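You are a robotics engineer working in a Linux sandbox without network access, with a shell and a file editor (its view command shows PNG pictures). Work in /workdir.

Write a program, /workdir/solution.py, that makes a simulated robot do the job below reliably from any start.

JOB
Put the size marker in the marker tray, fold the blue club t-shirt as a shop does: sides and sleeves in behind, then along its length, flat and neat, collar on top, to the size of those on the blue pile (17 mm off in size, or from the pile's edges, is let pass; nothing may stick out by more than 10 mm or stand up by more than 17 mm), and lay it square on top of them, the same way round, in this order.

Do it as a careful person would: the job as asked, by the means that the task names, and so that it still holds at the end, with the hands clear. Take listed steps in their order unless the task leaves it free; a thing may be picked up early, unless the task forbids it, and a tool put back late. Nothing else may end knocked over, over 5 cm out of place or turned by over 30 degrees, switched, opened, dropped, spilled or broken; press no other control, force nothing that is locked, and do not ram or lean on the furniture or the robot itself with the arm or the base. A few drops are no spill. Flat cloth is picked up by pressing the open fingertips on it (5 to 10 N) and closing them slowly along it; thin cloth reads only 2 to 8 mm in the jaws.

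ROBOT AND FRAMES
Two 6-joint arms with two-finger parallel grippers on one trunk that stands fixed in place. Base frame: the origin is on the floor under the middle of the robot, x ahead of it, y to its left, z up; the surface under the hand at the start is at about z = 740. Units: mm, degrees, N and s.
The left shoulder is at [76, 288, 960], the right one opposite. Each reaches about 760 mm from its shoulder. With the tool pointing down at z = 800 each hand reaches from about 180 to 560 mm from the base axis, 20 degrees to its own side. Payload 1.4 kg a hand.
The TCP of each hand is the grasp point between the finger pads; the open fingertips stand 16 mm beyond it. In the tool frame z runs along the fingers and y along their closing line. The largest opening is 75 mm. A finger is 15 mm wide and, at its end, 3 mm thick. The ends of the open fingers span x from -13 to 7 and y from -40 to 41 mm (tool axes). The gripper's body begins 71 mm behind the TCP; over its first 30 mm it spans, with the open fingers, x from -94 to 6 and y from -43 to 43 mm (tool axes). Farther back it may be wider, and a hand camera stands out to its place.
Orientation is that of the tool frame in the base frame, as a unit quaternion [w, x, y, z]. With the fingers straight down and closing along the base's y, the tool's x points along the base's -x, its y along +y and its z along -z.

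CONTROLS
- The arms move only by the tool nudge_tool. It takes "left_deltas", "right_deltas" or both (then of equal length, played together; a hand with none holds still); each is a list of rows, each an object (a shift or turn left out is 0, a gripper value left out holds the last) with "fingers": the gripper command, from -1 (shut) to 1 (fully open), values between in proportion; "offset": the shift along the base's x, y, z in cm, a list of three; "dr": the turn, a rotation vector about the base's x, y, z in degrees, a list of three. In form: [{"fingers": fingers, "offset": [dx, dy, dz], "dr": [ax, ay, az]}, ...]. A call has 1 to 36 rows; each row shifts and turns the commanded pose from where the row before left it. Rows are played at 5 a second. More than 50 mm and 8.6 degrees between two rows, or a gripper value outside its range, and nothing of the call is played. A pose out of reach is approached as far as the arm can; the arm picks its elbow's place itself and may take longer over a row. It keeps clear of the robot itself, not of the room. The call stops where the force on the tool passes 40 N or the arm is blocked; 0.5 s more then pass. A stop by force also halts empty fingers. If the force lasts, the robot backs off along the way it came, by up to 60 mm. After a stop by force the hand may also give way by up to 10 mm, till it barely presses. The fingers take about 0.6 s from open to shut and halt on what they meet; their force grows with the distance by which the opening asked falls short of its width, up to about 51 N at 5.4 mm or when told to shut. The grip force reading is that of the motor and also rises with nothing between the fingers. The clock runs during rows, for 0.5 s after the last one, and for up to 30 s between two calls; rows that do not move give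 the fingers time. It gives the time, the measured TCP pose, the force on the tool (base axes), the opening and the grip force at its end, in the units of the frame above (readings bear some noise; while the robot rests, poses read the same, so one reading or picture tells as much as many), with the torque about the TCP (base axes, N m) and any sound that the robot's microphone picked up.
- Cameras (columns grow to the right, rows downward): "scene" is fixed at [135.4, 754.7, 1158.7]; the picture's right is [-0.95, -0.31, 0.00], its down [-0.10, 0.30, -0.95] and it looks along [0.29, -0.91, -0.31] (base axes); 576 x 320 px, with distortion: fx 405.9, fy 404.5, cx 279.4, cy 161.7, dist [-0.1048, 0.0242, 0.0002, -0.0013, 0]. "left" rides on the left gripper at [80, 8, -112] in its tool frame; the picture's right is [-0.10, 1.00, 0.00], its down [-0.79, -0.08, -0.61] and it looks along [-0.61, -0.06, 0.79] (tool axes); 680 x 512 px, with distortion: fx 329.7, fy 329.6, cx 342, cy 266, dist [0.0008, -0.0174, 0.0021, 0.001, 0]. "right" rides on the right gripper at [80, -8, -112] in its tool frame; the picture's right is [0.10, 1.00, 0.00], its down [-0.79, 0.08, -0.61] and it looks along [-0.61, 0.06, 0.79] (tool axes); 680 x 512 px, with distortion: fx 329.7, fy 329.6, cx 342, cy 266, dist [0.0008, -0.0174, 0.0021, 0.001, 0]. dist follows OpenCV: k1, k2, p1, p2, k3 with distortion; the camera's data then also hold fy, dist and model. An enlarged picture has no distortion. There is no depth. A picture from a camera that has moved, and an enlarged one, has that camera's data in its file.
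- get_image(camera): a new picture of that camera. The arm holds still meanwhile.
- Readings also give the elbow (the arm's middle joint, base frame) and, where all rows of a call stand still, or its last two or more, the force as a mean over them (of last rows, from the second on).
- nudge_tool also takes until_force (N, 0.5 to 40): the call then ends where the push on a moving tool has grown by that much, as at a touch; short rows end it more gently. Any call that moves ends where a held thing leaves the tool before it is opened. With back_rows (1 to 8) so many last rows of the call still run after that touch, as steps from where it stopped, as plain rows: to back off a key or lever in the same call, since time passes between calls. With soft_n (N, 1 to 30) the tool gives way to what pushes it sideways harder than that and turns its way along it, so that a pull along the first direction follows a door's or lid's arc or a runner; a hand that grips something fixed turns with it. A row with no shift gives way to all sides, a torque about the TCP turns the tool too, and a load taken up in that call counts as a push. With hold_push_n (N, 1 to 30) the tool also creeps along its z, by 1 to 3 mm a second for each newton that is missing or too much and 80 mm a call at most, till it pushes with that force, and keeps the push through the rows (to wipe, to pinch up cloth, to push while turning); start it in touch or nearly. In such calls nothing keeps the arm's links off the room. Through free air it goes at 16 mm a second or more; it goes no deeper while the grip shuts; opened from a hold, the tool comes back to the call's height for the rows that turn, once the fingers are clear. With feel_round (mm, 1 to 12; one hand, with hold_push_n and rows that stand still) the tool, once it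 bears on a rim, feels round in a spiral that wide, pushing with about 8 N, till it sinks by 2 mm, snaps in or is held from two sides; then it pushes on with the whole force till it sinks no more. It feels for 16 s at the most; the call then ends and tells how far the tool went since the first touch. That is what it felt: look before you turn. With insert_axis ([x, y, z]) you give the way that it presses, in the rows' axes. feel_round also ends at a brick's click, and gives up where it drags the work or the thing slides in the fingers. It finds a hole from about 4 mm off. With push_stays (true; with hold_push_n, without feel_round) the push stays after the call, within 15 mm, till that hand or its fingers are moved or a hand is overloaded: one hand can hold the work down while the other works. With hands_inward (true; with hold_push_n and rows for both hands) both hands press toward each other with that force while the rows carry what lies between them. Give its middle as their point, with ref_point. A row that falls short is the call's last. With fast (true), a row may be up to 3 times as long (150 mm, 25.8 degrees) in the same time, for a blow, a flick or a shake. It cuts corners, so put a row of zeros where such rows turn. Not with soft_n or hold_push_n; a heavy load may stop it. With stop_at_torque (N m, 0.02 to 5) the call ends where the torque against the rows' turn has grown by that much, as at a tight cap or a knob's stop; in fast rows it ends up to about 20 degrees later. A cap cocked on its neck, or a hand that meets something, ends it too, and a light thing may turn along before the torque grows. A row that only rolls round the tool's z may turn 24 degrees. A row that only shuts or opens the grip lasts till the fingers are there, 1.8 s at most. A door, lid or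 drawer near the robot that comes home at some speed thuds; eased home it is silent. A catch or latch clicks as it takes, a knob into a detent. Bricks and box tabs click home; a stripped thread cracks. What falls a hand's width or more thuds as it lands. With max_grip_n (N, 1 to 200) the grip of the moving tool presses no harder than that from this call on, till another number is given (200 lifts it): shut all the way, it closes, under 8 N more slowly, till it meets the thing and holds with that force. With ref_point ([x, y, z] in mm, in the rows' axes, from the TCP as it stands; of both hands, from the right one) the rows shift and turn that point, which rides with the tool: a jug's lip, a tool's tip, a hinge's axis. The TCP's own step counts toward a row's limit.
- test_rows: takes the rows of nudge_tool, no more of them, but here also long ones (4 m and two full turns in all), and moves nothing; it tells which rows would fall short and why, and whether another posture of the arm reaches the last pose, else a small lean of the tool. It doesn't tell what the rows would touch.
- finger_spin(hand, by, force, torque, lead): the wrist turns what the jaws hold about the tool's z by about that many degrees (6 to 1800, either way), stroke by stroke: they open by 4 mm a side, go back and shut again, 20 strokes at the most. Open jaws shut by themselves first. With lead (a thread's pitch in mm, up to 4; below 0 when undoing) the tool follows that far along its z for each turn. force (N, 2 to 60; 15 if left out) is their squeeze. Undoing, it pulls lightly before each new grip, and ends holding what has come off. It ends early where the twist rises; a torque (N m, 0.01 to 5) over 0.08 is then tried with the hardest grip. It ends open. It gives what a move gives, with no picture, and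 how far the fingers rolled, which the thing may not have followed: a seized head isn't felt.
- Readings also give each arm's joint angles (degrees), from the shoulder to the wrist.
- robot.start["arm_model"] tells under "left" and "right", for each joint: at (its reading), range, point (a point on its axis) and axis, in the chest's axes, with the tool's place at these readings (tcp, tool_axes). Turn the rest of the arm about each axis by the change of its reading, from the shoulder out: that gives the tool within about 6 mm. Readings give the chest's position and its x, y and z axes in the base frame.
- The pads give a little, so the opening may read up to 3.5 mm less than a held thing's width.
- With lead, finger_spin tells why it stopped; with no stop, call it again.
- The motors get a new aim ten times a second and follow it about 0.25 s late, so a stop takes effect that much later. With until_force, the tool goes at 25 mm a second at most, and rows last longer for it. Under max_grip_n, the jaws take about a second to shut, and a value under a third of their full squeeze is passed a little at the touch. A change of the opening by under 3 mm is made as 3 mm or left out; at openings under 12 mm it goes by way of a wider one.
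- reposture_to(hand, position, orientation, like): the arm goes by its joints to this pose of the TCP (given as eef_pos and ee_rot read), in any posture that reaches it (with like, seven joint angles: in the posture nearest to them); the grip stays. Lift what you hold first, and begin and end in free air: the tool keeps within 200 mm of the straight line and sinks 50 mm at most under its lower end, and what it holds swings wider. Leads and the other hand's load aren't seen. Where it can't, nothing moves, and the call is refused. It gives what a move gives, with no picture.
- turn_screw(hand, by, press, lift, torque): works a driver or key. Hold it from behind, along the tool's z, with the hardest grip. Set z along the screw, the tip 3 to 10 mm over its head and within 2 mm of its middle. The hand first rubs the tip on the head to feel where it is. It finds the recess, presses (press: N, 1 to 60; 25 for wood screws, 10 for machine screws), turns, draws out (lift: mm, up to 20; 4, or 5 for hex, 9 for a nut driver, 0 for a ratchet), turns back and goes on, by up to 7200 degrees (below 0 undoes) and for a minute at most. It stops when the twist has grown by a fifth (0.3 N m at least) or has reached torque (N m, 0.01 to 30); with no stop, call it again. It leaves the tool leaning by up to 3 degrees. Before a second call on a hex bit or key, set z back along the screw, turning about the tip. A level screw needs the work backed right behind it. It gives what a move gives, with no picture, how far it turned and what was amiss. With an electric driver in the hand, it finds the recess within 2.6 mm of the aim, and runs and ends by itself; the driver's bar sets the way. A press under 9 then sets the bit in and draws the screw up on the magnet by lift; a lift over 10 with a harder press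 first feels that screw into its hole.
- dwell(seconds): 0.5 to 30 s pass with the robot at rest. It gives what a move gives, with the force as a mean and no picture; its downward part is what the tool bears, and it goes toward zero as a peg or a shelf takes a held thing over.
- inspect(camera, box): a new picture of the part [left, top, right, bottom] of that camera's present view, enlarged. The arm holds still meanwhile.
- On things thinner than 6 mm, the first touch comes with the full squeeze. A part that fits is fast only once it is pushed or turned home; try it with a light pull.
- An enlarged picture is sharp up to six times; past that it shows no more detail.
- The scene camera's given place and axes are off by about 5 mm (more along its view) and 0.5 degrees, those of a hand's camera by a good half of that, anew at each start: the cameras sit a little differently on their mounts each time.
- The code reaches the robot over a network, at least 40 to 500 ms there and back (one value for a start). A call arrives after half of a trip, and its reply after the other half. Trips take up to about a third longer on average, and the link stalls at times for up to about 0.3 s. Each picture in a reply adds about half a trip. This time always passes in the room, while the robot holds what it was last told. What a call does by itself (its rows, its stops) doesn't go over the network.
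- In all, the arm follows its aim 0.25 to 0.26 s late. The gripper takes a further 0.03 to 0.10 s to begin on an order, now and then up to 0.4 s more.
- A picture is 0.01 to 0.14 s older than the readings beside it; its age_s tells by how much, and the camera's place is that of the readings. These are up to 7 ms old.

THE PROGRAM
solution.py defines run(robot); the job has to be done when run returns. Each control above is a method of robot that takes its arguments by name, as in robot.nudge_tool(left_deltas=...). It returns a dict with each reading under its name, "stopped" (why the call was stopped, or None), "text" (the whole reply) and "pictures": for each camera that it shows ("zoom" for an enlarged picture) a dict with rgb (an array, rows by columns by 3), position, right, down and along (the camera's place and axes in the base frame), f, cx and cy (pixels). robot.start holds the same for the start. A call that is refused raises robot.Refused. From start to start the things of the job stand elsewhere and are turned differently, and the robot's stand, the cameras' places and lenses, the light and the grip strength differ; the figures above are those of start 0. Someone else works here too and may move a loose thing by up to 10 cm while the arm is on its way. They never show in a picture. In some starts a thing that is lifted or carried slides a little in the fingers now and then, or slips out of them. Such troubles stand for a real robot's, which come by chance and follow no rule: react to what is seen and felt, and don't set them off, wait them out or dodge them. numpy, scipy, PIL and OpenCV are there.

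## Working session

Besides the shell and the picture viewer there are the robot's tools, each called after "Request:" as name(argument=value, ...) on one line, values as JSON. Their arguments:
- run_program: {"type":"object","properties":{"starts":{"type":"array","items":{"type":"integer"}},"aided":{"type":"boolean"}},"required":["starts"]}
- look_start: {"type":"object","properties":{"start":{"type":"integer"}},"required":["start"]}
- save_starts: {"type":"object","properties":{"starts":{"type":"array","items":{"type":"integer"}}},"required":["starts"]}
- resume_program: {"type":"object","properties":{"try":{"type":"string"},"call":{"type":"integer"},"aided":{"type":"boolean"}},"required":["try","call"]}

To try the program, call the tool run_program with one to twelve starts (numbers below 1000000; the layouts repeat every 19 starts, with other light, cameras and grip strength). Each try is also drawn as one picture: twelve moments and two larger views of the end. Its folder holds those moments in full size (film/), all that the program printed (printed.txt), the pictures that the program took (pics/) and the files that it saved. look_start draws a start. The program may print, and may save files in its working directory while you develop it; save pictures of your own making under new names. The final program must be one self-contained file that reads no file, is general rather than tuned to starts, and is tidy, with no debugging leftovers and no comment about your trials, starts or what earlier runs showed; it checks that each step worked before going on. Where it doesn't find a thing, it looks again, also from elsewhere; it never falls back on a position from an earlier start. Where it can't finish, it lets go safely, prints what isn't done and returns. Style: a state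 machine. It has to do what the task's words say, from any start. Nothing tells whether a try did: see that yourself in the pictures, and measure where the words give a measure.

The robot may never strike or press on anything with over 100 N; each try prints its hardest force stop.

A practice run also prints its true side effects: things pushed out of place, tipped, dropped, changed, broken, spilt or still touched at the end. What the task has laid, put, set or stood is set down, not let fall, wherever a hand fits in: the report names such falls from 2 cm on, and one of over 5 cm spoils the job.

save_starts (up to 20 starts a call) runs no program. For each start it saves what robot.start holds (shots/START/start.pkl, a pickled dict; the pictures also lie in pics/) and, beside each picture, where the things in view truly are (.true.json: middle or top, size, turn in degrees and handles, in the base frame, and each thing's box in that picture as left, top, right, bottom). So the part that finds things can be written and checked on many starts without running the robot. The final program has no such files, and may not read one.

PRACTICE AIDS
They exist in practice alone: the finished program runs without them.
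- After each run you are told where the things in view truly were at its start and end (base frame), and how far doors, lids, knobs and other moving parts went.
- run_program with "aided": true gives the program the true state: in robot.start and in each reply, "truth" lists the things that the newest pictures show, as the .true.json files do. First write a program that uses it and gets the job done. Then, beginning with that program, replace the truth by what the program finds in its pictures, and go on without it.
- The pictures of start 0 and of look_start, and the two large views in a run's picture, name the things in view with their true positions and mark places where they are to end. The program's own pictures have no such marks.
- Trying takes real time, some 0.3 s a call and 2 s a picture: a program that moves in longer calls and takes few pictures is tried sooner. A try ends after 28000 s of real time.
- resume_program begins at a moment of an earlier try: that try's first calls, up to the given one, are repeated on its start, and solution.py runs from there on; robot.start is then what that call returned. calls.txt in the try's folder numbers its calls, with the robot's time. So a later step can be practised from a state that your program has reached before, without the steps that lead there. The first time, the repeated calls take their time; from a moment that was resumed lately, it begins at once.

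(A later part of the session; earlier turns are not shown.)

View /workdir/tmp/a.png

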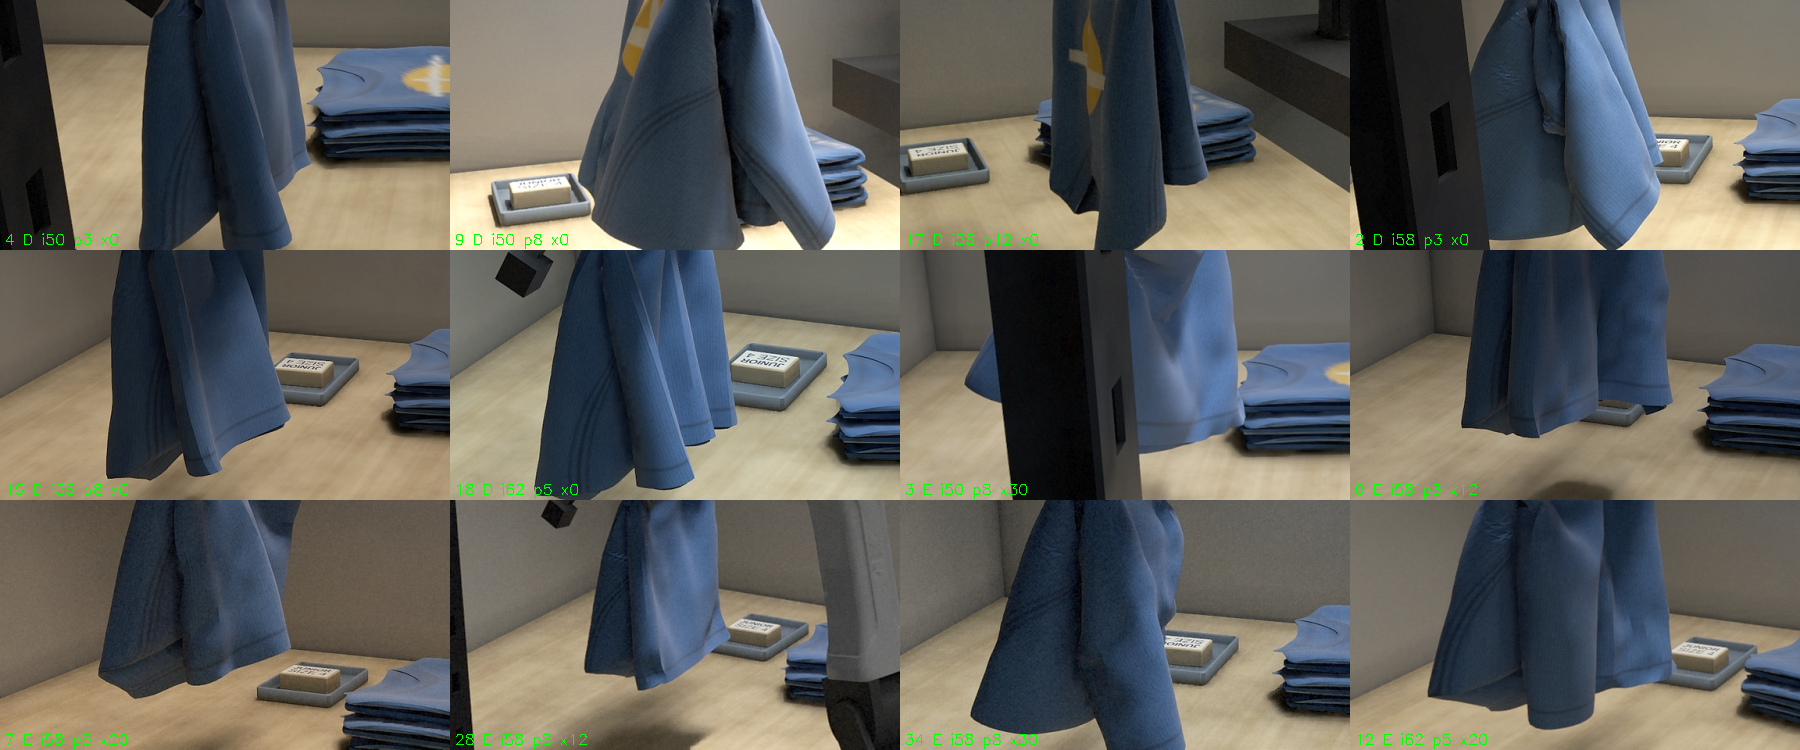

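```bash
cd /workdir && cat devkit.py ops2.py && sed -n 60,80p runs/026_start15/calls.txt | cut -c1-150; cat e16.py | head -20
```

```text
# ---------------------------------------------------------------- dev only
import time, pickle, os
np.set_printoptions(precision=1, suppress=True, linewidth=200)
_log = open('log.txt', 'a')
def log(*a):
    _log.write(' '.join(str(x) for x in a) + '\n'); _log.flush()
def truth(r, name):
    return ([o for o in r.get('truth') or [] if o['name'] == name] + [None])[0]
def shirt_truth(sh):
    c=np.array(sh['own_corners'])[:,:2]; v=(c[0]-c[1])+(c[3]-c[2]); return Frame(*c.mean(0),bearing(v)-90).moved(226-173.5)
class Spy:
    def __init__(s, r): s.r = r; s.start = r.start; s.Refused = r.Refused; s.n = 0; s.m = ''; s.tag = ''; s.rig=None; s.seen={}
    def __getattr__(s, k):
        def f(**kw):
            t = time.time(); r = getattr(s.r, k)(**kw); s.n += 1
            for o in r.get('truth') or []: s.seen[o['name']]=o
            if 'left_eef_pos' in r:
                msg = f"{s.n} [{s.tag}] t={r['time_s']} rt={time.time()-t:.0f} {(r['stopped'] or '')[:70]}"
                old=s.rig.state; s.rig.state=r
                for h in HANDS:
                    if h + '_deltas' in kw: msg += f" | {h[0]} {s.rig.pose(h).tip} F{np.round(r[h+'_ft_force']).astype(int)} w{r[h+'_gripper_width']} g{r[h+'_grip_force']}"
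                s.rig.state=old
                log(msg)
                for l in r['text'].split('\n'):
                    if not (l.startswith(('left_', 'right_', 'chest', 'time_s', 'stopped in')) or 'allow a turn' in l or 'stops so far' in l): log('     !', l[:170])
            o = truth(r, 'blue club t-shirt')
            if o:
                m = '   truth ' + ' '.join(f"{k}={np.array(v).astype(int).tolist() if k!='lies_open' else v}" for k, v in o.items() if k not in ('name', 'corners', 'box'))
                if m != s.m: log(m)
                s.m = m
            return r
        return f
def begin(robot):
    spy = Spy(robot); rig = Rig(spy); spy.rig = rig
    if 'left_eef_pos' not in robot.start: rig.state = spy.dwell(seconds=0.5)
    return rig
def key(rig):
    p = rig.robot.r.get_image(camera='scene')['pictures']['scene']
    return '/workdir/tmp/state_%d_%d_%d.pkl' % tuple(int(round(x * 10)) for x in p['position'])
def calibrated(rig):
    k = rig.key = key(rig)
    if os.path.exists(k):
        d = pickle.load(open(k, 'rb')); shirt = Frame(*d['shirt']).moved(226)
        for h in HANDS: rig.arms[h].errors = d[h]
    else:
        shirt, views = survey(rig)
        pickle.dump(dict(shirt=tuple(shirt.moved(-226)), **{h: rig.arms[h].errors for h in HANDS}), open(k, 'wb'))
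    for h in HANDS: log(h, rig.arms[h].errors)
    o = truth(rig.robot.start, 'blue club t-shirt')
    log('shirt', np.array(shirt), o and np.array(shirt) - shirt_truth(o))
    return shirt
def check(rig, ways, n=5):
    at = {h: rig.pose(h) for h in HANDS}; m = [999] * 4
    ways = {h: w if isinstance(w, list) else [w] for h, w in ways.items()}
    for goals in zip(*ways.values()):
        goals = {**at, **dict(zip(ways, goals))}
        for t in np.arange(1, n + 1) / n:
            P = {h: blend(at[h], goals[h], t) for h in HANDS}; B = {h: rig.arms[h].balls(P[h]) for h in HANDS}
            m = np.minimum(m, [rig.arms[h].solve(P[h])[1] for h in HANDS] + [gap_between(*B.values()), min(gap_to_stand(b) for b in B.values())])
        at = goals
    return m
def go(rig, tag, ways, **kw):
    rig.robot.tag = tag; m = check(rig, ways)
    if (m < [2, 2, 25, 15]).any(): log('   tight', tag, m)
    return rig.move(ways, **kw)
def plan_view(views, frame=Frame(0, 0, 0), xr=(150, 850), yr=(-500, 500), z=746, s=1.0):
    G = grid_on(frame, np.arange(xr[1], xr[0], -s), np.arange(yr[1], yr[0], -s), z); out = np.zeros(G.shape, np.float32); W = np.zeros(G.shape[:2], np.float32) + 1e-9
    for v in views:
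        d = v.centre - G; w = (d[..., 2] / np.linalg.norm(d, axis=2)) ** 12 * v.sample(cv2.erode(v.clear, np.ones((3, 3)), borderValue=0).astype(np.float32), G)
        out += v.sample(v.rgb, G) * w[..., None]; W += w
    im = (255 * (out / W[..., None] / 255) ** .7).astype(np.uint8)
    for x in range(-1000, 1000, 100):
        if xr[0] < x <= xr[1]: r = int((xr[1] - x) / s); im[r, ::4] = 255; cv2.putText(im, str(x), (2, r - 2), 0, 0.4, (255, 0, 0), 1)
        if yr[0] < x <= yr[1]: c = int((yr[1] - x) / s); im[::4, c] = 255; cv2.putText(im, str(x), (c + 2, 12), 0, 0.4, (255, 0, 0), 1)
    return im
def overview(rig, middle, name=None, apart=125, facing=22):
    ways = {h: watch_pose(rig.arms[h], np.array([middle[0], middle[1] + m * (apart-55), 745.]), -m * facing) for h, m in zip(HANDS, (1, -1))}
    go(rig, 'look', ways, openings={h: 75 for h in HANDS})
    views = [rig.look(h) for h in HANDS]
    if name: cv2.imwrite(name + '.png', plan_view(views, xr=(150, 750), yr=(int(middle[1]) - 350, int(middle[1]) + 350))[..., ::-1])
    return views
HEMS=[(273,130),(199,141),(180,131),(254,152),(284,60),(198,173),(248,86),(246,115),(208,-145),(270,134),(236,49),(261,35),(295,79),(220,49),(302,13),(279,53),(246,162),(242,65),(240,80)]
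TRAYS=[(555,-275),(555,-275),(505,-275),(555,-325),(605,-375),(505,-275),(505,-275),(555,-325),(505,-525),(555,-325),(555,-325),(555,-325),(555,-325),(505,-325),(605,-375),(555,-325),(555,-275),(555,-325),(555,-325)]
def layout(shirt):
    shirt=shirt.moved(-226)
    return int(np.argmin([np.hypot(shirt.x-x,shirt.y-y) for x,y in HEMS]))
def lifted(pose, dz): return Pose(pose.tip + dz * UP, pose.axes)
def on_table(pose): return lifted(pose, 6 * abs(pose.axes[2, 0]))
def zoom(rig, p, half=60):
    v = rig.sv = getattr(rig, 'sv', None) or rig.look('scene'); u = v.project(np.array([p]))[0]
    x, y = np.clip(u[0], half, 576 - half), np.clip(u[1], half * .56, 320 - half * .56)
    rig.robot.inspect(camera='scene', box=[int(x - half), int(y - half * .55), int(x + half), int(y + half * .55)])
def each(f): return {h: f(h, m) for h, m in zip(HANDS, (1, -1))}
def run_ways(rig, tag, ws, **kw): return go(rig, tag, {h: [w[h] for w in ws] for h in ws[0]}, **kw)
def descend(rig, poses, widths, last=3):
    run_ways(rig, 'above', [eased(rig, {h: lifted(p, z) for h, p in poses.items()}) for z in (70, 24)], openings=widths)
    go(rig, 'near', {h: lifted(p, last) for h, p in poses.items()}, step=12)
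    log('    aim', *[(poses[h].tip, rig.pose(h).tip - poses[h].tip) for h in poses])
STILL = {'offset': [0, 0, 0]}
def pinch(rig, widths, push=7, n=4, wait=6, axis=False):
    rows = {h: [STILL] * wait + [{'fingers': finger_command(w)} for w in np.linspace(widths[h], 0, n + 1)[1:]] for h in widths}
    rig.robot.tag = f'pinch {widths} push{push} n{n} wait{wait}'
    rig.play(rows, hold_push_n=push, **({'insert_axis': [0, 0, -1]} if axis else {}))
def variant():
    for k in range(100):
        try: os.close(os.open('/workdir/tmp/claim_%d' % k, os.O_CREAT | os.O_EXCL)); log('VARIANT', k); return k
        except FileExistsError: pass
def both_edges(views, z): return tuple(np.vstack(x) for x in zip(*[edges_on(v, z) for v in views]))
def find(rig, guess, z, name=None):
    views = overview(rig, guess.frame.at(0, 0), name); fits = []
    E = both_edges(views, z); g, _ = fit_shirt(E, guess, fold_doubt=(3, 10))
    for v in views:
        sh, d = fit_shirt(edges_on(v, z), g); fits.append(sh); log('   ', v.hand, np.array(sh.frame), sh.folds.ravel(), round((d < 4).sum() / max((d < 25).sum(), 1), 2), (d < 4).sum())
    sh = Shirt(Frame(*np.mean([f.frame for f in fits], 0)), np.mean([f.folds for f in fits], 0)); log('found', name, np.array(sh.frame), sh.folds.ravel(), 'off', np.array(sh.frame) - guess.frame)
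    return sh
def aim(rig, shirt, poses, widths, z=743, hover=70):
    go(rig, 'hover', eased(rig, {h: lifted(p, hover) for h, p in poses.items()}), openings=widths); out = {}
    for h, p in poses.items():
        pts, nor = edges_on(rig.look(h), z); near = np.linalg.norm(pts - p.tip[:2], axis=1) < 130
        sh, d = fit_shirt((pts[near], nor[near]), shirt, doubt=(10, 10, .3), fold_doubt=(.01, .01))
        fix = np.r_[sh.frame.world(shirt.frame.local(p.tip)) - p.tip[:2], 0]; log('    hover', h, fix, near.sum(), (d < 3).sum())
        out[h] = Pose(p.tip + fix * (np.linalg.norm(fix) < 20), p.axes)
    go(rig, 'above', {h: lifted(p, 24) for h, p in out.items()})
    go(rig, 'near', {h: lifted(p, 3) for h, p in out.items()}, step=12)
    log('    aim', *[(out[h].tip, rig.pose(h).tip - out[h].tip) for h in out])
    return out
def grab(rig, shirt, P, w, z=743, push=7):
    W = {h: w for h in P}
    for k in range(3):
        aim(rig, shirt, P, W, z); pinch(rig, W, push, 3, 6)
        if min(rig.opening(h) for h in P) > 1: return True
        log('MISSED'); rig.play({h: [{'fingers': finger_command(w)}] for h in P})
    raise Trouble('missed')
def slide2(rig, c0, c1, spots, width, facing, push=4, step=12, stretch=0, z0=743):
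    def at(t, z):
        F = Frame(*(np.array(c0) + t * (np.array(c1) - c0))); u = np.subtract(spots['left'], spots['right']); u = u / np.linalg.norm(u) * stretch * t / 2
        out = {}
        for h, m in zip(HANDS, (1, -1)):
            p = F.at(*(spots[h] + m * u), z); f = F.yaw + facing[h]; b = bearing(p - rig.arms[h].base)
            out[h] = rig.arms[h].reaching(p, f, heading=f if abs(wrapped(f - b)) < 90 else f + 180, spare=10)
        return out
    descend(rig, at(0, z0), {h: width for h in spots}, last=1)
    rig.robot.tag = 'slide'; ws = [at(t, z0) for t in np.linspace(0, 1, 7)[1:]]; ways = {h: [w[h] for w in ws] for h in spots}; log('   check', check(rig, ways))
    rows = rig.rows_along(ways, step)
    rig.play({h: [STILL] * 6 + rows[h] + [STILL] for h in rows}, hold_push_n=push)
    log('   slid', *[rig.pose(h).tip - ws[-1][h].tip for h in HANDS])
    go(rig, 'up', {h: lifted(rig.pose(h), 40) for h in spots}, step=20)
def line_poses(rig, F, span, z):
    out = {}
    for h, m in zip(HANDS, (1, -1)):
        f = F.yaw - 180 if h == 'left' else F.yaw; p = F.at(m * span / 2, 0, z)
        for lean in range(0, 60, 3):
            P = Pose(p, tool_axes(f, lean, F.yaw - 90))
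            if rig.arms[h].solve(P)[1] > 6: break
        out[h] = P
    return out
def under(rig, shirt, side, W, w=36, h=185, drag=0, pull=8, SL=186, SH=-214, step=18, skew=0):
    F = shirt.frame.moved((SL + SH) / 2, side * W, skew); span = SL - SH
    grab(rig, shirt, line_poses(rig, F, span, 743), w)
    l, r = rig.pose('left').tip, rig.pose('right').tip; F = Frame(*((l + r) / 2)[:2], bearing(l - r)); span = np.linalg.norm(l - r)
    def at(d, z, p=pull): return line_poses(rig, F.moved(0, -side * d), span + p, 743 + z)
    run_ways(rig, 'lift', [at(10, 25), at(70, 85), at(h - 5, h)], step=step + 4)
    run_ways(rig, 'lay', [at(h - 35, h - 20), at(70 - drag * .5, 85), at(20 - drag * .8, 30, pull / 2), at(8 - drag, 10, 0)], step=step)
    rig.robot.tag = 'open'; rig.play(each(lambda h, m: [{'fingers': finger_command(22)}] * 2))
    run_ways(rig, 'off', [at(-3 - drag, 30, 0), at(-8 - drag, 80, 0)], step=15)
    return Shirt(shirt.frame.moved(0, side * (drag + 10)), list(shirt.folds) + [(side * 90 + skew, W)])
def halve(rig, shirt, w=40, inset=16, S0=0, h=245, pull=6, kind='R', push=7, drag=0):
    (a1, w1), (a2, w2) = shirt.folds[:2]; F = shirt.frame.moved(S0, (w1 - w2) / 2, (a1 + a2) / 2); half = (w1 + w2) / 2 - inset
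    def at(d, z, p=pull, t=0):
        if kind == 'E': return each(lambda h, m: rig.arms[h].reaching(F.at(d, m * (half + p / 2), 745 + z), F.yaw, heading=F.yaw))
        return each(lambda h, m: on_table(Pose(F.at(d, m * (half + p / 2), 745 + z), turn(t * toward(F.yaw - 90)) @ tool_axes(F.yaw - m * 90, 30 if m > 0 else 16, F.yaw - m * 90))))
    grab(rig, shirt, at(0, 0, 0), w, 748, push); rig.look('left'); rig.look('right')
    run_ways(rig, 'lift', [at(0, 30), at(20, 120, t=10), at(45, h, t=24)], step=20); rig.look('scene'); rig.look('left'); rig.look('right')
    run_ways(rig, 'lay', [at(15, h - 30, t=20), at(-90, 105, t=8), at(-150 - drag, 35), at(-170 - drag, 12, 0)], step=16); rig.look('scene')
    rig.robot.tag = 'open'; rig.play(each(lambda h, m: [{'fingers': finger_command(26)}] * 2))
    run_ways(rig, 'off', [at(-178 - drag, 40, 0), at(-180 - drag, 90, 0)], step=15)
    return Shirt(shirt.frame.moved(-175 - drag), list(shirt.folds) + [(180, -S0)])
def carry(rig, shirt, pile, w=44, deep=18, h=240, push=7, tilt=12):
    (a1, w1), (a2, w2), (a3, w3) = shirt.folds; A = rig.arms['right']
    F = shirt.frame.moved(-w3, (w1 - w2) / 2, (a1 + a2) / 2)
    go(rig, 'park', {'left': rest_pose(rig.arms['left'])})
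    m = max((90, -90), key=lambda f: min(A.solve(Pose(pile.at(-100, 0, 815), tool_axes(pile.yaw + f, tilt, pile.yaw)))[1], A.solve(Pose(F.at(deep, 0), tool_axes(F.yaw + f)))[1]))
    grab(rig, shirt, {'right': Pose(F.at(deep, 0, 748), tool_axes(F.yaw + m))}, w, 750, push); rig.look('right')
    def at(G, d, z, t): return {'right': Pose(G.at(d, 0, z), tool_axes(G.yaw + m, t, G.yaw))}
    run_ways(rig, 'lift', [at(F, deep + 10, 780, 0), at(F, 110, 880, 10), at(F.moved(0, -50), 125, 802 + h, 32)], step=20); rig.look('scene')
    run_ways(rig, 'over', [at(pile, 118, 802 + h, 28)], step=18); rig.look('scene'); rig.look('right')
    run_ways(rig, 'lay', [at(pile, 95, 802 + h - 30, 24), at(pile, -20, 905, tilt), at(pile, -85, 840, tilt), at(pile, -114 + 12, 818, tilt)], step=16); rig.look('scene'); rig.look('right')
    rig.robot.tag = 'open'; rig.play({'right': [{'fingers': finger_command(30)}] * 2})
    run_ways(rig, 'off', [at(pile, -112, 845, tilt), at(pile, -112, 900, 0)], step=15)
def marker_to_tray(rig, marker, tray):
    A = rig.arms['right']; go(rig, 'park', {'left': rest_pose(rig.arms['left'])})
    f = max((90, -90), key=lambda f: A.solve(Pose(marker.at(0, 0, 807), tool_axes(marker.yaw + f, 20, marker.yaw + f)))[1])
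    P = Pose(marker.at(0, 0, 808), tool_axes(marker.yaw + f, 20, marker.yaw + f)); descend(rig, {'right': P}, {'right': 62}, last=0)
    rig.play({'right': [{'fingers': -1}]}, max_grip_n=20); Q = Pose(tray.at(0, 0, 751), tool_axes(0, 20, 0))
    go(rig, 'carry', {'right': [lifted(P, 50), lifted(Q, 110), lifted(Q, 25)]}); go(rig, 'set', {'right': Q}, step=12)
    rig.play({'right': [{'fingers': finger_command(58)}]}, max_grip_n=200); go(rig, 'up', {'right': lifted(Q, 90)})
def pile_view(rig, pile, name):
    go(rig, 'look', {'right': watch_pose(rig.arms['right'], pile.at(0, 0, 810), 0, 1040)}, openings={'right': 75}); v = rig.look('right')
    cv2.imwrite(name + '.png', plan_view([v], pile, (-180, 180), (-180, 180), 812, .6)[..., ::-1]); zoom(rig, pile.at(0, 0, 800), 60)
60 132.1 s nudge_tool
61 132.4 s get_image
62 133.0 s get_image
63 133.5 s inspect
64 138.6 s nudge_tool
65 139.0 s get_image
66 144.8 s nudge_tool
67 146.3 s nudge_tool
68 148.8 s nudge_tool
69 149.2 s get_image
70 153.5 s nudge_tool
71 154.6 s nudge_tool
72 158.3 s nudge_tool
73 158.7 s get_image
74 159.3 s inspect
def run(robot):
    V=variant(); rig=setup(robot); kind='KBT'[V%3]; log('KIND',kind)
    sh=make_strip(rig,**(dict(W=86,skew=0,total=166,skew2=1) if kind=='K' else {}))
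    goal=Frame({'K':max(455,rig.edge+235),'B':max(430,rig.edge+210),'T':545}[kind],20,2)
    slide3(rig,[sh.frame,Frame((sh.frame.x+goal.x)/2,sh.frame.y-10,30),goal],{'left':np.array((130 if kind!='T' else 70,35)),'right':np.array((-130 if kind!='T' else -170,-35))},{'left':-40,'right':-20})
    sh=find(rig,Shirt(goal._replace(yaw=6),sh.folds),749,'v4')
    F={'K':halveK,'B':halveB,'T':halveT}[kind](rig,sh)
    end_views(rig,F,740,'5')
```

```bash
cd /workdir && cat core.py part2.py
```

```text
from collections import namedtuple

import cv2
import numpy as np
from scipy.ndimage import map_coordinates
from scipy.spatial import cKDTree
from scipy.spatial.transform import Rotation

UP = np.array([0.0, 0.0, 1.0])
HANDS = ("left", "right")
TABLE_Z = 740.0
CLOTH_Z = 743.0

# Half the outline of the shirt lying flat, as (toward the collar, to the left) from its middle, and its printed disc.
HEM = -226.0
HALF_OUTLINE = np.array([(HEM, 0), (HEM, 166.5), (38, 166.6), (22.6, 203.7), (113.4, 260.9), (124.5, 252.9),
                         (157.2, 197.3), (181, 153.1), (203.4, 96.9), (214.9, 68.2), (227.3, 54.2),
                         (216.1, 36.1), (210.9, 0)])
OUTLINE = np.vstack([HALF_OUTLINE, (HALF_OUTLINE * [1, -1])[-2:0:-1]])
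DISC_ALONG, DISC_RADIUS = 83.8, 42.3


class Trouble(Exception):
    """A step that could not be done."""


# ---------------------------------------------------------------- geometry

Pose = namedtuple("Pose", "tip axes")  # the point between the fingertips, and the tool's axes as columns
TIP = np.array([-2.0, 0.0, 16.0])      # that point in the tool frame


def cross(a, b):
    return np.array([a[1] * b[2] - a[2] * b[1], a[2] * b[0] - a[0] * b[2], a[0] * b[1] - a[1] * b[0]])


def turn(degrees):
    return cv2.Rodrigues(np.radians(np.asarray(degrees, float)))[0]


def turn_between(first, second):
    return np.degrees(Rotation.from_matrix(second @ first.T).as_rotvec())


def toward(degrees):
    return np.array([np.cos(np.radians(degrees)), np.sin(np.radians(degrees)), 0.0])


def bearing(vector):
    return np.degrees(np.arctan2(vector[1], vector[0]))


def wrapped(degrees):
    return (degrees + 180) % 360 - 180


def tool_axes(facing, lean=0.0, heading=0.0):
    """Fingers down and closing across `facing`, then leant so that they point out toward `heading`."""
    return turn(lean * toward(heading - 90)) @ turn(facing * UP) @ np.diag([-1.0, 1.0, -1.0])


def blend(first, second, share):
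    return Pose(first.tip + share * (second.tip - first.tip),
                turn(share * turn_between(first.axes, second.axes)) @ first.axes)


class Frame(namedtuple("Frame", "x y yaw")):
    """A place and a heading on the table."""

    def at(self, along, across, z=CLOTH_Z):
        return np.array([self.x, self.y, z]) + along * toward(self.yaw) + across * toward(self.yaw + 90)

    def moved(self, along, across=0.0, yaw=0.0):
        return Frame(*self.at(along, across)[:2], self.yaw + yaw)

    def local(self, points):
        return (np.asarray(points)[..., :2] - [self.x, self.y]) @ turn(self.yaw * UP)[:2, :2]

    def world(self, points):
        return np.asarray(points) @ turn(self.yaw * UP)[:2, :2].T + [self.x, self.y]


# ---------------------------------------------------------------- the arms

class Arm:
    """Kinematics of one arm, with a model of how its true pose differs from its readings."""

    UPPER, FORE, WRIST, HAND, SIDE, ELBOW_BEND = 264.0, 252.24, 74.0, 166.3, 44.0, 13.76
    LIMITS = np.array([(-110, 110), (-88, 118), (5, 146), (-88, 88), (2, 178), (-118, 118)])
    SAG, PLAY = np.array([0.04, -0.02, 0.37, 0.65]), np.array([0.0, 0.0, 0.12, 0.15])
    PIVOT = np.array([400.0, 0.0, 800.0])
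    # Errors: six joint zeros, shift and turn of the mount, shift and turn of the hand camera.
    USUAL = np.array([0, 0, 0, 0, 0, 0, 4, 0, 4, 0, -1.1, 0, 0, 0, 0, 0, 0, 0.0])
    SPREAD = np.array([0.4, 0.7, 1, 4, 2.5, 3, 12, 5, 5, 0.35, 0.5, 0.35, 2.8, 2, 4, 0.3, 0.3, 0.2])
    # Balls that cover the gripper and its camera: x, y, z in the tool frame, radius.
    BALLS = np.array([(80, 0, -112, 20), (40, 0, -125, 12), (-8, 28, -82, 20), (-8, -28, -82, 20),
                      (-80, 28, -86, 18), (-80, -28, -86, 18), (-44, 28, -86, 18), (-44, -28, -86, 18),
                      (-80, 0, -86, 18), (-45, 0, -50, 22), (-18, 0, -25, 18), (-3, 0, 6, 10)], float)

    def __init__(self, base):
        self.base = np.array(base, float)
        self.errors = self.USUAL.copy()

    def chain(self, joints):
        """Shoulder, elbow, both wrist points, the arm plane's normal, the wrist's yaw axis and the tool's pose."""
        swing, shoulder, elbow, pitch, yaw, roll = np.radians(joints)
        out = np.array([np.cos(swing), np.sin(swing), 0.0])
        normal = cross(UP, out)
        upper, fore, link = (np.sin(a) * out + np.cos(a) * UP for a in (
            shoulder, shoulder + np.pi - elbow - np.radians(self.ELBOW_BEND), shoulder + np.pi - elbow + pitch))
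        points = self.base + np.cumsum([20 * out, self.UPPER * upper, self.FORE * fore, self.WRIST * link], axis=0)
        pivot = cross(normal, link)
        z = np.sin(yaw) * link - np.cos(yaw) * normal
        x = np.cos(roll) * pivot + np.sin(roll) * cross(z, pivot)
        axes = np.array([x, cross(z, x), z]).T
        return points, normal, pivot, Pose(points[3] + self.HAND * z + self.SIDE * x + axes @ TIP, axes)

    def joints(self, pose):
        """Joint angles for a pose as read, and the degrees to spare at the tightest joint."""
        x, _, z = pose.axes.T
        wrist = pose.tip - pose.axes @ TIP - self.HAND * z - self.SIDE * x - self.base
        swing = np.arctan2(wrist[1], wrist[0])
        out = np.array([np.cos(swing), np.sin(swing), 0.0])
        normal = cross(UP, out)
        dip = np.arctan2(-z[2], z @ out)
        link = np.cos(dip) * out - np.sin(dip) * UP
        radius, height = (wrist - self.WRIST * link) @ out - 20, wrist[2] - self.WRIST * link[2]
        wanted = np.hypot(radius, height)
        span = np.clip(wanted, 30, self.UPPER + self.FORE - 0.01)
        elbow = np.degrees(np.arccos((self.UPPER ** 2 + self.FORE ** 2 - span ** 2) / (2 * self.UPPER * self.FORE)))
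        shoulder = np.degrees(np.arctan2(radius, height)
                              - np.arccos((self.UPPER ** 2 + span ** 2 - self.FORE ** 2) / (2 * self.UPPER * span)))
        elbow -= self.ELBOW_BEND
        pivot = cross(normal, link)
        joints = np.array([np.degrees(swing), shoulder, elbow, np.degrees(dip) - shoulder + elbow - 90,
                           90 + np.degrees(np.arcsin(np.clip(z @ normal, -1, 1))),
                           np.degrees(np.arctan2(cross(pivot, x) @ z, pivot @ x))])
        return joints, self.spare(joints) - abs(wanted - span)

    def spare(self, joints):
        return np.minimum(joints - self.LIMITS[:, 0], self.LIMITS[:, 1] - joints).min()

    def droop(self, joints):
        """Degrees by which the joints give under the arm's own weight."""
        points, normal, pivot, pose = self.chain(joints)
        centres = np.vstack([(points[:3] + points[1:]) / 2, points[3] + 50 * pose.axes[:, 2]])
        weights = np.array([1.4, 1.0, 0.47, 1.2]) * 9.81e-3
        torques = np.array([cross(weights[i:] @ (centres[i:] - points[i]), -UP) @ axis
                            for i, axis in enumerate((normal, -normal, normal, -pivot))])
        return np.r_[0, self.SAG * torques + self.PLAY * np.tanh(torques / 0.1), 0]

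    def placed(self, bent_joints, errors):
        pose, mount = self.chain(bent_joints + errors[:6])[3], turn(errors[9:12])
        return Pose(mount @ (pose.tip - self.PIVOT) + self.PIVOT + errors[6:9], mount @ pose.axes)

    def true_pose(self, reading):
        joints = self.joints(reading)[0]
        return self.placed(joints + self.droop(joints), self.errors)

    def solve(self, pose):
        """Joint readings at which the tool truly has this pose, and the degrees to spare."""
        back = turn(-self.errors[9:12])
        joints, spare = self.joints(Pose(back @ (pose.tip - self.PIVOT - self.errors[6:9]) + self.PIVOT,
                                         back @ pose.axes))
        joints = joints - self.errors[:6] - self.droop(joints)
        return joints, min(spare, self.spare(joints))

    def reading_for(self, pose):
        return self.chain(self.solve(pose)[0])[3]

    def balls(self, pose):
        """Balls (x, y, z, radius) that cover the whole arm."""
        joints = self.joints(pose)[0]
        (shoulder, elbow, knuckle, wrist), _, pivot, _ = self.chain(joints)
        slope = np.radians(joints[1] - joints[2] + 90)
        crank = elbow + 60 * (np.sin(slope) * toward(joints[0]) + np.cos(slope) * UP)
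        links = [(shoulder, elbow, 42, 7), (elbow, crank, 50, 2), (crank, knuckle, 38, 7), (knuckle, wrist, 42, 2),
                 (wrist + 45 * pivot, wrist + 70 * pivot, 42, 2), (wrist, wrist + 70 * pose.axes[:, 2], 34, 3)]
        hand = np.c_[pose.tip + (self.BALLS[:, :3] - TIP) @ pose.axes.T, self.BALLS[:, 3]]
        return np.vstack([np.c_[np.linspace(a, b, n), np.full(n, radius)] for a, b, radius, n in links] + [hand])

    def reaching(self, tip, facing, least=0.0, heading=None, spare=6.0):
        """The most upright pose with the fingertips at `tip` that the arm can take."""
        heading = bearing(tip - self.base) if heading is None else heading
        poses = (Pose(np.array(tip, float), tool_axes(facing, lean, heading)) for lean in np.arange(least, 91, 2.0))
        best = (-np.inf, None)
        for pose in poses:
            margin = self.solve(pose)[1]
            if margin >= spare:
                return pose
            best = max(best, (margin, pose), key=lambda item: item[0])
        return best[1]


def gap_between(first, second):
    distances = np.linalg.norm(first[:, None, :3] - second[None, :, :3], axis=2)
    return (distances - first[:, None, 3] - second[None, :, 3]).min()


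def gap_to_stand(balls):
    """Clearance from the shelf that carries the arms."""
    outside = np.maximum(np.c_[balls[7:, 0] - 170, np.abs(balls[7:, 1]) - 440, balls[7:, 2] - 850], 0)
    return (np.linalg.norm(outside, axis=1) - balls[7:, 3]).min()


# ---------------------------------------------------------------- pictures

class View:
    """A picture with the true pose of its camera."""

    def __init__(self, picture, hidden=None):
        self.rgb = np.asarray(picture["rgb"])
        self.centre = np.array(picture["position"], float)
        self.axes = Rotation.from_matrix(np.c_[picture["right"], picture["down"], picture["along"]]).as_matrix()
        self.lens = np.array([[picture["f"], 0, picture["cx"]], [0, picture.get("fy", picture["f"]), picture["cy"]],
                              [0, 0, 1]], float)
        self.distortion = np.array(picture.get("dist", np.zeros(5)), float)
        smooth = cv2.GaussianBlur(self.rgb.astype(np.float32), (0, 0), 0.8)
        self.red = smooth[..., 0]
        self.blueness = (smooth[..., 2] - self.red) / (smooth[..., 2] + self.red + 12)
        self.clear = np.ones(self.red.shape, np.uint8)
        for points in hidden or []:
            cv2.fillConvexPoly(self.clear, cv2.convexHull(self.project(points, np.inf).astype(np.int32)), 0)
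        self.clear = cv2.erode(self.clear, np.ones((17, 17), np.uint8))

    def project(self, points, widest=2.2):
        x, y, z = np.moveaxis((np.asarray(points, float) - self.centre) @ self.axes, -1, 0)
        x, y = x / np.maximum(z, 1), y / np.maximum(z, 1)
        square = np.minimum(x * x + y * y, 2.2)
        outside = (z <= 1) | (x * x + y * y > widest)
        k1, k2, p1, p2, k3 = self.distortion
        radial = 1 + square * (k1 + square * (k2 + square * k3))
        x, y = (x * radial + 2 * p1 * x * y + p2 * (square + 2 * x * x),
                y * radial + 2 * p2 * x * y + p1 * (square + 2 * y * y))
        pixels = np.stack([x, y], -1) * np.diag(self.lens)[:2] + self.lens[:2, 2]
        pixels[outside] = -1e4
        return pixels

    def rays(self, pixels):
        flat = cv2.undistortPoints(np.asarray(pixels, float).reshape(-1, 1, 2), self.lens, self.distortion)[:, 0]
        return np.c_[flat, np.ones(len(flat))]

    def on_plane(self, pixels, z):
        return hit_plane(self.centre, self.rays(pixels) @ self.axes.T, z)

    def sample(self, image, points):
        """The values of an image at a grid of points in the room; 0 outside the picture."""
        pixels = self.project(points).astype(np.float32)
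        return cv2.remap(image, pixels[..., 0], pixels[..., 1], cv2.INTER_LINEAR)

    def cloth_or_table(self, points):
        """1 where a point shows blue cloth, -1 where it shows wood, 0 where it shows neither."""
        kind = (self.blueness > 0.16).astype(np.float32) - (self.blueness < -0.16)
        return self.sample(kind * self.clear, points)

    def cloth_edges(self):
        """Pixels where blue cloth borders on wood or yellow print, and the directions out of the cloth there."""
        mask = cv2.morphologyEx((self.blueness > 0.1).astype(np.uint8), cv2.MORPH_OPEN, np.ones((3, 3)))
        contours = [c[:, 0].astype(float) for c in cv2.findContours(mask, cv2.RETR_LIST, cv2.CHAIN_APPROX_NONE)[0]
                    if len(c) >= 60]
        if not contours:
            return np.zeros((0, 2)), np.zeros((0, 2))
        pixels = np.vstack([c[::2] for c in contours])
        normals = np.vstack([(np.roll(c, -3, 0) - np.roll(c, 3, 0))[::2, ::-1] * [-1, 1] for c in contours])
        normals /= np.linalg.norm(normals, axis=1)[:, None] + 1e-9
        across = (pixels[:, None] + np.arange(-5, 5.1, 0.5)[:, None] * normals[:, None])[..., ::-1].transpose(2, 0, 1)
        blueness, red = (map_coordinates(image, across, order=1, mode="nearest") for image in (self.blueness, self.red))
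        good = ((blueness[:, 0] > 0.18) & (blueness[:, -1] < -0.14) & (red[:, -1] > 1.4 * red[:, 0])
                & (map_coordinates(self.clear, across, order=0).min(axis=1) > 0))
        outside = np.clip((red - red[:, :1]) / (red[:, -1:] - red[:, :1] + 1e-6), 0, 1).sum(axis=1)
        return (pixels + (5.25 - 0.5 * outside)[:, None] * normals)[good], normals[good]


def edges_on(view, z):
    """The cloth's edges in a view as points at height z, with their outward normals."""
    pixels, normals = view.cloth_edges()
    if not len(pixels):
        return np.zeros((0, 2)), np.zeros((0, 2))
    points = view.on_plane(pixels, z)[:, :2]
    along = view.on_plane(pixels + normals[:, ::-1] * [1, -1], z)[:, :2] - points
    normals = along[:, ::-1] * [1, -1]
    return points, normals / (np.linalg.norm(normals, axis=1)[:, None] + 1e-9)


def hit_plane(centre, directions, z):
    return centre + directions * ((z - centre[2]) / np.minimum(directions[:, 2], -1e-3))[:, None]


def grid_on(frame, along, across, z):
    """Points of a level grid: rows run along the frame, columns across it."""
    flat = frame.world(np.stack(np.meshgrid(along, across, indexing="ij"), -1))
    return np.dstack([flat, np.full(flat.shape[:2], z)])


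def gripper_hulls(opening):
    """Convex parts of the gripper that its own camera sees, in the tool frame."""
    half = opening / 2
    finger = np.array([(4, half, 16), (4, half + 3, 16), (-8, half, 16), (10, half + 24, -66), (10, half, -66),
                       (8, half + 16, -45), (-40, half, -10), (-90, half, -66), (-20, half + 24, -75)])
    body = np.array([(x, y, z) for x in (14, -60) for y in (-46, 46) for z in (-66, -90)], float)
    return [finger, finger * [1, -1, 1], body]
< truncated lines 302-304 >
...----------------------------------------------- the flat shirt as a measure

Shirt = namedtuple("Shirt", "frame folds")  # each fold: the bearing of its outward normal, its distance from the middle


def visible_edges(folds=()):
    """Points on the edges that the shirt shows from above, their outward normals, and the fold they lie on or -1."""
    corners = [(corner, -1) for corner in OUTLINE]
    for index, (angle, distance) in enumerate(folds):
        kept = []
        for (start, owner), (end, _) in zip(corners, corners[1:] + corners[:1]):
            before, after = start @ toward(angle)[:2] - distance, end @ toward(angle)[:2] - distance
            if before <= 0:
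                kept.append((start, owner))
            if (before <= 0) != (after <= 0):
                kept.append((start + before / (before - after) * (end - start), index if before <= 0 else owner))
        corners = kept
    ring = np.array([toward(angle)[:2] for angle in range(0, 360, 2)])
    points, normals, owners = [[DISC_ALONG, 0] + DISC_RADIUS * ring], [-ring], [np.full(len(ring), -1)]
    for (start, owner), (end, _) in zip(corners, corners[1:] + corners[:1]):
        length = np.linalg.norm(end - start) + 1e-9
        shares = np.arange(0.75, length, 1.5) / length
        points.append(start + shares[:, None] * (end - start))
        normals.append(np.tile((end - start)[::-1] * [-1, 1] / length, (len(shares), 1)))
        owners.append(np.full(len(shares), owner))
    return np.vstack(points), np.vstack(normals), np.concatenate(owners)


EDGE_POINTS, EDGE_NORMALS, _ = visible_edges()
EDGE_TREE = cKDTree(EDGE_POINTS)


def match_shirt(views, cell=8.0):
    """Where the flat shirt best explains the blue and the wood in these views, and how much of it does."""
    xs, ys = np.arange(0, 1100, cell), np.arange(-800, 800, cell)
    grid = grid_on(Frame(0, 0, 0), xs, ys, CLOTH_Z)
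    seen = np.clip(sum(view.cloth_or_table(grid) for view in views), -1, 1)
    half = int(340 / cell)
    best = (-np.inf, None)
    for yaw in range(-180, 180, 5):
        shape = np.zeros((2 * half + 1,) * 2, np.uint8)
        cv2.fillPoly(shape, [np.round(Frame(0, 0, yaw).world(OUTLINE)[:, ::-1] / cell + half).astype(int)], 1)
        kernel = 2.0 * shape - cv2.dilate(shape, cv2.getStructuringElement(cv2.MORPH_ELLIPSE, (11, 11)))
        score = cv2.filter2D(seen, -1, kernel / np.abs(kernel).sum(), borderType=cv2.BORDER_CONSTANT)
        row, column = np.unravel_index(score.argmax(), score.shape)
        if score[row, column] > best[0]:
            best = (score[row, column], Frame(xs[row], ys[column], yaw))
    return best[1], best[0]


Fix = namedtuple("Fix", "centre axes weights share")


def fix_camera(view, shirt):
    """The camera's pose in the shirt's frame, from the outline, with weights that tell how well each part is known."""
    pixels, normals = view.cloth_edges()
    if len(pixels) < 150:
        return None
    rays = [view.rays(pixels + step) for step in ((0, 0), (1, 0), (0, 1), normals)]
    start_centre, start_axes = np.r_[shirt.local(view.centre), view.centre[2]], turn(-shirt.yaw * UP) @ view.axes

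    def cast(change, directions):
        return hit_plane(start_centre + change[:3], directions @ (turn(change[3:] / 5) @ start_axes).T, CLOTH_Z)[:, :2]

    change = np.zeros(6)
    for reach in (40, 30, 20, 14, 10, 7, 5, 4, 3, 2, 1.5, 1, 1):
        points, beside, below, outward = (cast(change, directions) for directions in rays)
        distance, nearest = EDGE_TREE.query(points)
        normal = EDGE_NORMALS[nearest]
        per_pixel = np.hypot(((beside - points) * normal).sum(1), ((below - points) * normal).sum(1)) + 1e-6
        miss = ((points - EDGE_POINTS[nearest]) * normal).sum(1) / per_pixel
        far = np.maximum(np.abs(miss), (distance - 2) / per_pixel / 2)
        weight = (distance < 120) * (np.abs(((outward - points) * normal).sum(1)) > 0.7 * per_pixel)
        weight = weight / (1 + (far / reach) ** 2) ** 2
        slopes = np.stack([((cast(change + step, rays[0]) - points) * normal).sum(1) / per_pixel / 0.1
                           for step in 0.1 * np.eye(6)], 1)
        information = slopes.T @ (slopes * weight[:, None])
        damping = np.eye(6) * 3 * (reach / 22) ** 2
        change -= np.linalg.solve(information + damping, slopes.T @ (weight * miss) + damping @ change)
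    if (far < 1.5).sum() < 150:
        return None
    doubt = 6 * np.linalg.inv(information + 1e-6 * np.eye(6)) + 0.25 * np.eye(6)
    return Fix(start_centre + change[:3], turn(change[3:] / 5) @ start_axes,
               np.linalg.cholesky(np.linalg.inv(doubt)).T, (far < 1.5).mean())


def least_squares(residuals, start, rounds=6, step=0.01):
    """Gauss-Newton on residuals(x), which gives robustly weighted groups and a plain prior."""
    x = np.array(start, float)
    for done in range(rounds):
        groups, prior = residuals(x)
        size = np.sqrt((groups ** 2).mean(axis=1))
        weight = 1 / np.sqrt(1 + (size / (2 * max(np.median(size), 1))) ** 4)[:, None] if done else 1.0
        now = np.r_[(groups * weight).ravel(), prior]
        slopes = np.stack([(np.r_[(g * weight).ravel(), p] - now) / step
                           for g, p in (residuals(x + d) for d in step * np.eye(len(x)))], 1)
        x -= np.linalg.lstsq(slopes, now, rcond=None)[0]
    return x, np.sqrt((residuals(x)[0] ** 2).mean(axis=1))


# ---------------------------------------------------------------- the robot

class Rig:
    """Moves the hands to true poses and takes pictures with true camera poses."""

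    def __init__(self, robot):
        self.robot, self.state = robot, robot.start
        self.arms = {"left": Arm((60, 300, 960)), "right": Arm((60, -300, 960))}

    def reading(self, hand):
        w, x, y, z = self.state[hand + "_ee_rot"]
        axes = Rotation.from_quat([x, y, z, w]).as_matrix()
        return Pose(np.array(self.state[hand + "_eef_pos"], float) + axes @ TIP, axes)

    def pose(self, hand):
        return self.arms[hand].true_pose(self.reading(hand))

    def opening(self, hand):
        return self.state[hand + "_gripper_width"]

    def play(self, rows, **options):
        """Plays rows for one or both hands; tells whether they all ran."""
        for first in range(0, len(next(iter(rows.values()))), 36):
            self.state = self.robot.nudge_tool(
                **{hand + "_deltas": rows[hand][first:first + 36] for hand in rows}, **options)
            if self.state["stopped"]:
                return False
        return True

    def rows_along(self, ways, step):
        """Rows that take each hand through its list of true poses, side by side."""
        rows = {hand: [] for hand in ways}
        at = {hand: self.pose(hand) for hand in ways}
        read = {hand: self.reading(hand) for hand in ways}
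        for goals in zip(*ways.values()):
            goals = dict(zip(ways, goals))
            count = int(max(max(np.linalg.norm(goals[hand].tip - at[hand].tip) / step,
                                np.linalg.norm(turn_between(at[hand].axes, goals[hand].axes)) / 7)
                            for hand in ways)) + 1
            for hand in ways:
                for share in np.arange(1, count + 1) / count:
                    then = self.arms[hand].reading_for(blend(at[hand], goals[hand], share))
                    shift = (then.tip - then.axes @ TIP) - (read[hand].tip - read[hand].axes @ TIP)
                    twist = turn_between(read[hand].axes, then.axes)
                    cut = min(1.0, 49 / (np.linalg.norm(shift) + 1e-9), 8.5 / (np.linalg.norm(twist) + 1e-9))
                    rows[hand].append({"offset": list(cut * shift / 10), "dr": list(cut * twist)})
                    read[hand] = blend(read[hand], then, cut)
            at = goals
        return rows

    def move(self, ways, step=40.0, openings=None, **options):
        ways = {hand: way if isinstance(way, list) else [way] for hand, way in ways.items()}
        rows = self.rows_along(ways, step)
        for hand, opening in (openings or {}).items():
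            rows[hand][0]["fingers"] = finger_command(opening)
        return self.play(rows, **options)

    def settle(self, goals, within=1.5):
        for _ in range(3):
            off = {hand: goal for hand, goal in goals.items() if np.linalg.norm(goal.tip - self.pose(hand).tip) > within}
            if not off:
                return
            self.move(off)

    def look(self, camera):
        picture = self.robot.get_image(camera=camera)["pictures"][camera]
        return View(picture) if camera == "scene" else self.hand_view(camera, picture)

    def hand_view(self, hand, picture):
        reading, arm = self.reading(hand), self.arms[hand]
        view = View(picture, [reading.tip + (hull - TIP) @ reading.axes.T for hull in gripper_hulls(self.opening(hand))])
        joints = arm.joints(reading)[0]
        view.hand, view.joints = hand, joints + arm.droop(joints)
        view.mount = reading.axes.T @ (view.centre - reading.tip), reading.axes.T @ view.axes
        view.centre, view.axes = self.camera(view, arm.errors)
        return view

    def camera(self, view, errors):
        pose = self.arms[view.hand].placed(view.joints, errors)
        return pose.tip + pose.axes @ (view.mount[0] + errors[12:15]), pose.axes @ turn(errors[15:18]) @ view.mount[1]

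    def calibrate(self, sightings, shirt):
        """Fits both arms' errors and the shirt's place to (view, fix) pairs; gives the place and each pair's misfit."""
        usual, spread = np.tile(Arm.USUAL, 2), np.tile(Arm.SPREAD, 2)

        def residuals(x):
            frame, errors = Frame(*x[:3]), dict(zip(HANDS, x[3:].reshape(2, -1)))
            back, groups = turn(-frame.yaw * UP), []
            for view, fix in sightings:
                centre, axes = self.camera(view, errors[view.hand])
                twist = np.degrees(cv2.Rodrigues(fix.axes @ (back @ axes).T)[0].ravel())
                groups.append(fix.weights @ np.r_[fix.centre - np.r_[frame.local(centre), centre[2]], 5 * twist])
            return np.array(groups), (x[3:] - usual) / spread

        x, misfit = least_squares(residuals, np.r_[shirt, self.arms["left"].errors, self.arms["right"].errors])
        for hand, errors in zip(HANDS, x[3:].reshape(2, -1)):
            self.arms[hand].errors = errors
        return Frame(*x[:3]), misfit


def finger_command(opening):
    return float(np.clip(opening / 37.5 - 1, -1, 1))


# ---------------------------------------------------------------- surveying

# Looks at the flat shirt for the left hand, mirrored for the right one:
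# mm short of its middle, mm aside, height, degrees of spin, least lean and sideways tilt.
SURVEY = [(100, 60, 1000, 0, 6, 25), (0, 75, 880, 80, 0, 0), (150, -60, 875, 20, 16, 25), (100, 0, 875, -60, 0, 25),
          (150, 75, 875, -60, 16, -25), (0, 0, 930, 0, 0, -25)]


def survey_pose(arm, middle, short, aside, height, spin, lean, tilt):
    mirror, way = np.sign(arm.base[1]), bearing(middle - arm.base)
    radius = np.clip(np.linalg.norm((middle - arm.base)[:2]) - short, 330, 440)
    tip = arm.base * [1, 1, 0] + radius * toward(way) + mirror * aside * toward(way + 90) + height * UP
    return Pose(tip, turn(mirror * tilt * toward(way)) @ arm.reaching(tip, way + mirror * spin, lean, spare=14).axes)


def rest_pose(arm):
    tip = arm.base * [1, 1, 0] + [270, 0, 1000]
    return arm.reaching(tip, 0)


def sight(view, shirt):
    """The camera fixed on the flat shirt's outline, or None."""
    fix = fix_camera(view, shirt)
    if fix is None or fix.share < 0.7:
        other = fix_camera(view, match_shirt([view])[0])
        if other is not None and (fix is None or other.share > fix.share):
            fix = other
    return fix if fix is not None and fix.share > 0.55 else None


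def survey(rig):
    pictures = rig.state["pictures"]
    views = [rig.hand_view(hand, pictures[hand]) for hand in HANDS]
    shirt, score = match_shirt(views + [View(pictures["scene"])])
    sightings = [(view, fix) for view in views if (fix := sight(view, shirt))]
    if sightings:
        shirt, _ = rig.calibrate(sightings, shirt)
    for hand, other in (HANDS, HANDS[::-1]):
        rig.move({other: rest_pose(rig.arms[other])}, openings={other: 75})
        for look in SURVEY:
            rig.move({hand: survey_pose(rig.arms[hand], shirt.at(0, 0), *look)}, openings={hand: 75})
            view = rig.look(hand)
            views.append(view)
            if fix := sight(view, shirt):
                sightings.append((view, fix))
                shirt, misfit = rig.calibrate(sightings, shirt)
            log("survey", hand, fix and round(fix.share, 2), np.array(shirt))
    log("misfit", misfit)
    for view in views:
        view.centre, view.axes = rig.camera(view, rig.arms[view.hand].errors)
    return shirt, views


def watch_pose(arm, target, facing=0.0, height=1020.0):
    """A pose from which the hand camera has the target in the free part of its picture."""
    best = (-np.inf, None)
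    for lean in sorted(range(-32, 50, 4), key=abs):
        axes = tool_axes(facing, lean, facing)
        camera_height = height + (axes @ ([80, 0, -112] - TIP))[2] - target[2]
        camera = target - camera_height * np.tan(np.radians(19 + lean)) * toward(facing) + camera_height * UP
        pose = Pose(camera - axes @ ([80, 0, -112] - TIP), axes)
        spare = arm.solve(pose)[1]
        if spare > 10:
            return pose
        best = max(best, (spare, pose), key=lambda item: item[0])
    return best[1]


def fit_shirt(edges, shirt, doubt=(100, 100, 30), fold_doubt=(10, 40)):
    """Moves the shirt and its folds onto the edges seen; also gives each edge point's distance from the result."""
    points, normals = edges
    frame, folds = shirt.frame, np.array(shirt.folds, float).reshape(-1, 2)
    prior = 12 / np.r_[doubt, np.tile(fold_doubt, len(folds))]
    moved = np.zeros(len(prior))
    for reach in (30, 20, 14, 10, 7, 5, 4, 3, 3):
        model, outward, owners = visible_edges(folds)
        local = frame.local(points)
        tree = cKDTree(np.c_[model, 20 * outward])
        distance, nearest = tree.query(np.c_[local, 20 * normals @ turn(frame.yaw * UP)[:2, :2]])
        normal, offset = outward[nearest], local - model[nearest]
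        weight = (distance < 4 * reach + 10) / (1 + (offset ** 2).sum(1) / reach ** 2)
        slopes = np.c_[normal, np.radians(local[:, 0] * normal[:, 1] - local[:, 1] * normal[:, 0])]
        for index in range(len(folds)):
            slopes = np.c_[slopes, (owners[nearest] == index)[:, None] * np.c_[slopes[:, 2], np.ones(len(local))]]
        step = np.linalg.lstsq(np.vstack([slopes * weight[:, None], np.diag(prior)]),
                               np.r_[(offset * normal).sum(1) * weight, -prior * moved], rcond=None)[0]
        moved += step
        frame, folds = frame.moved(*step[:3]), folds + step[3:].reshape(-1, 2)
    return Shirt(frame, folds), np.linalg.norm(offset, axis=1)
```

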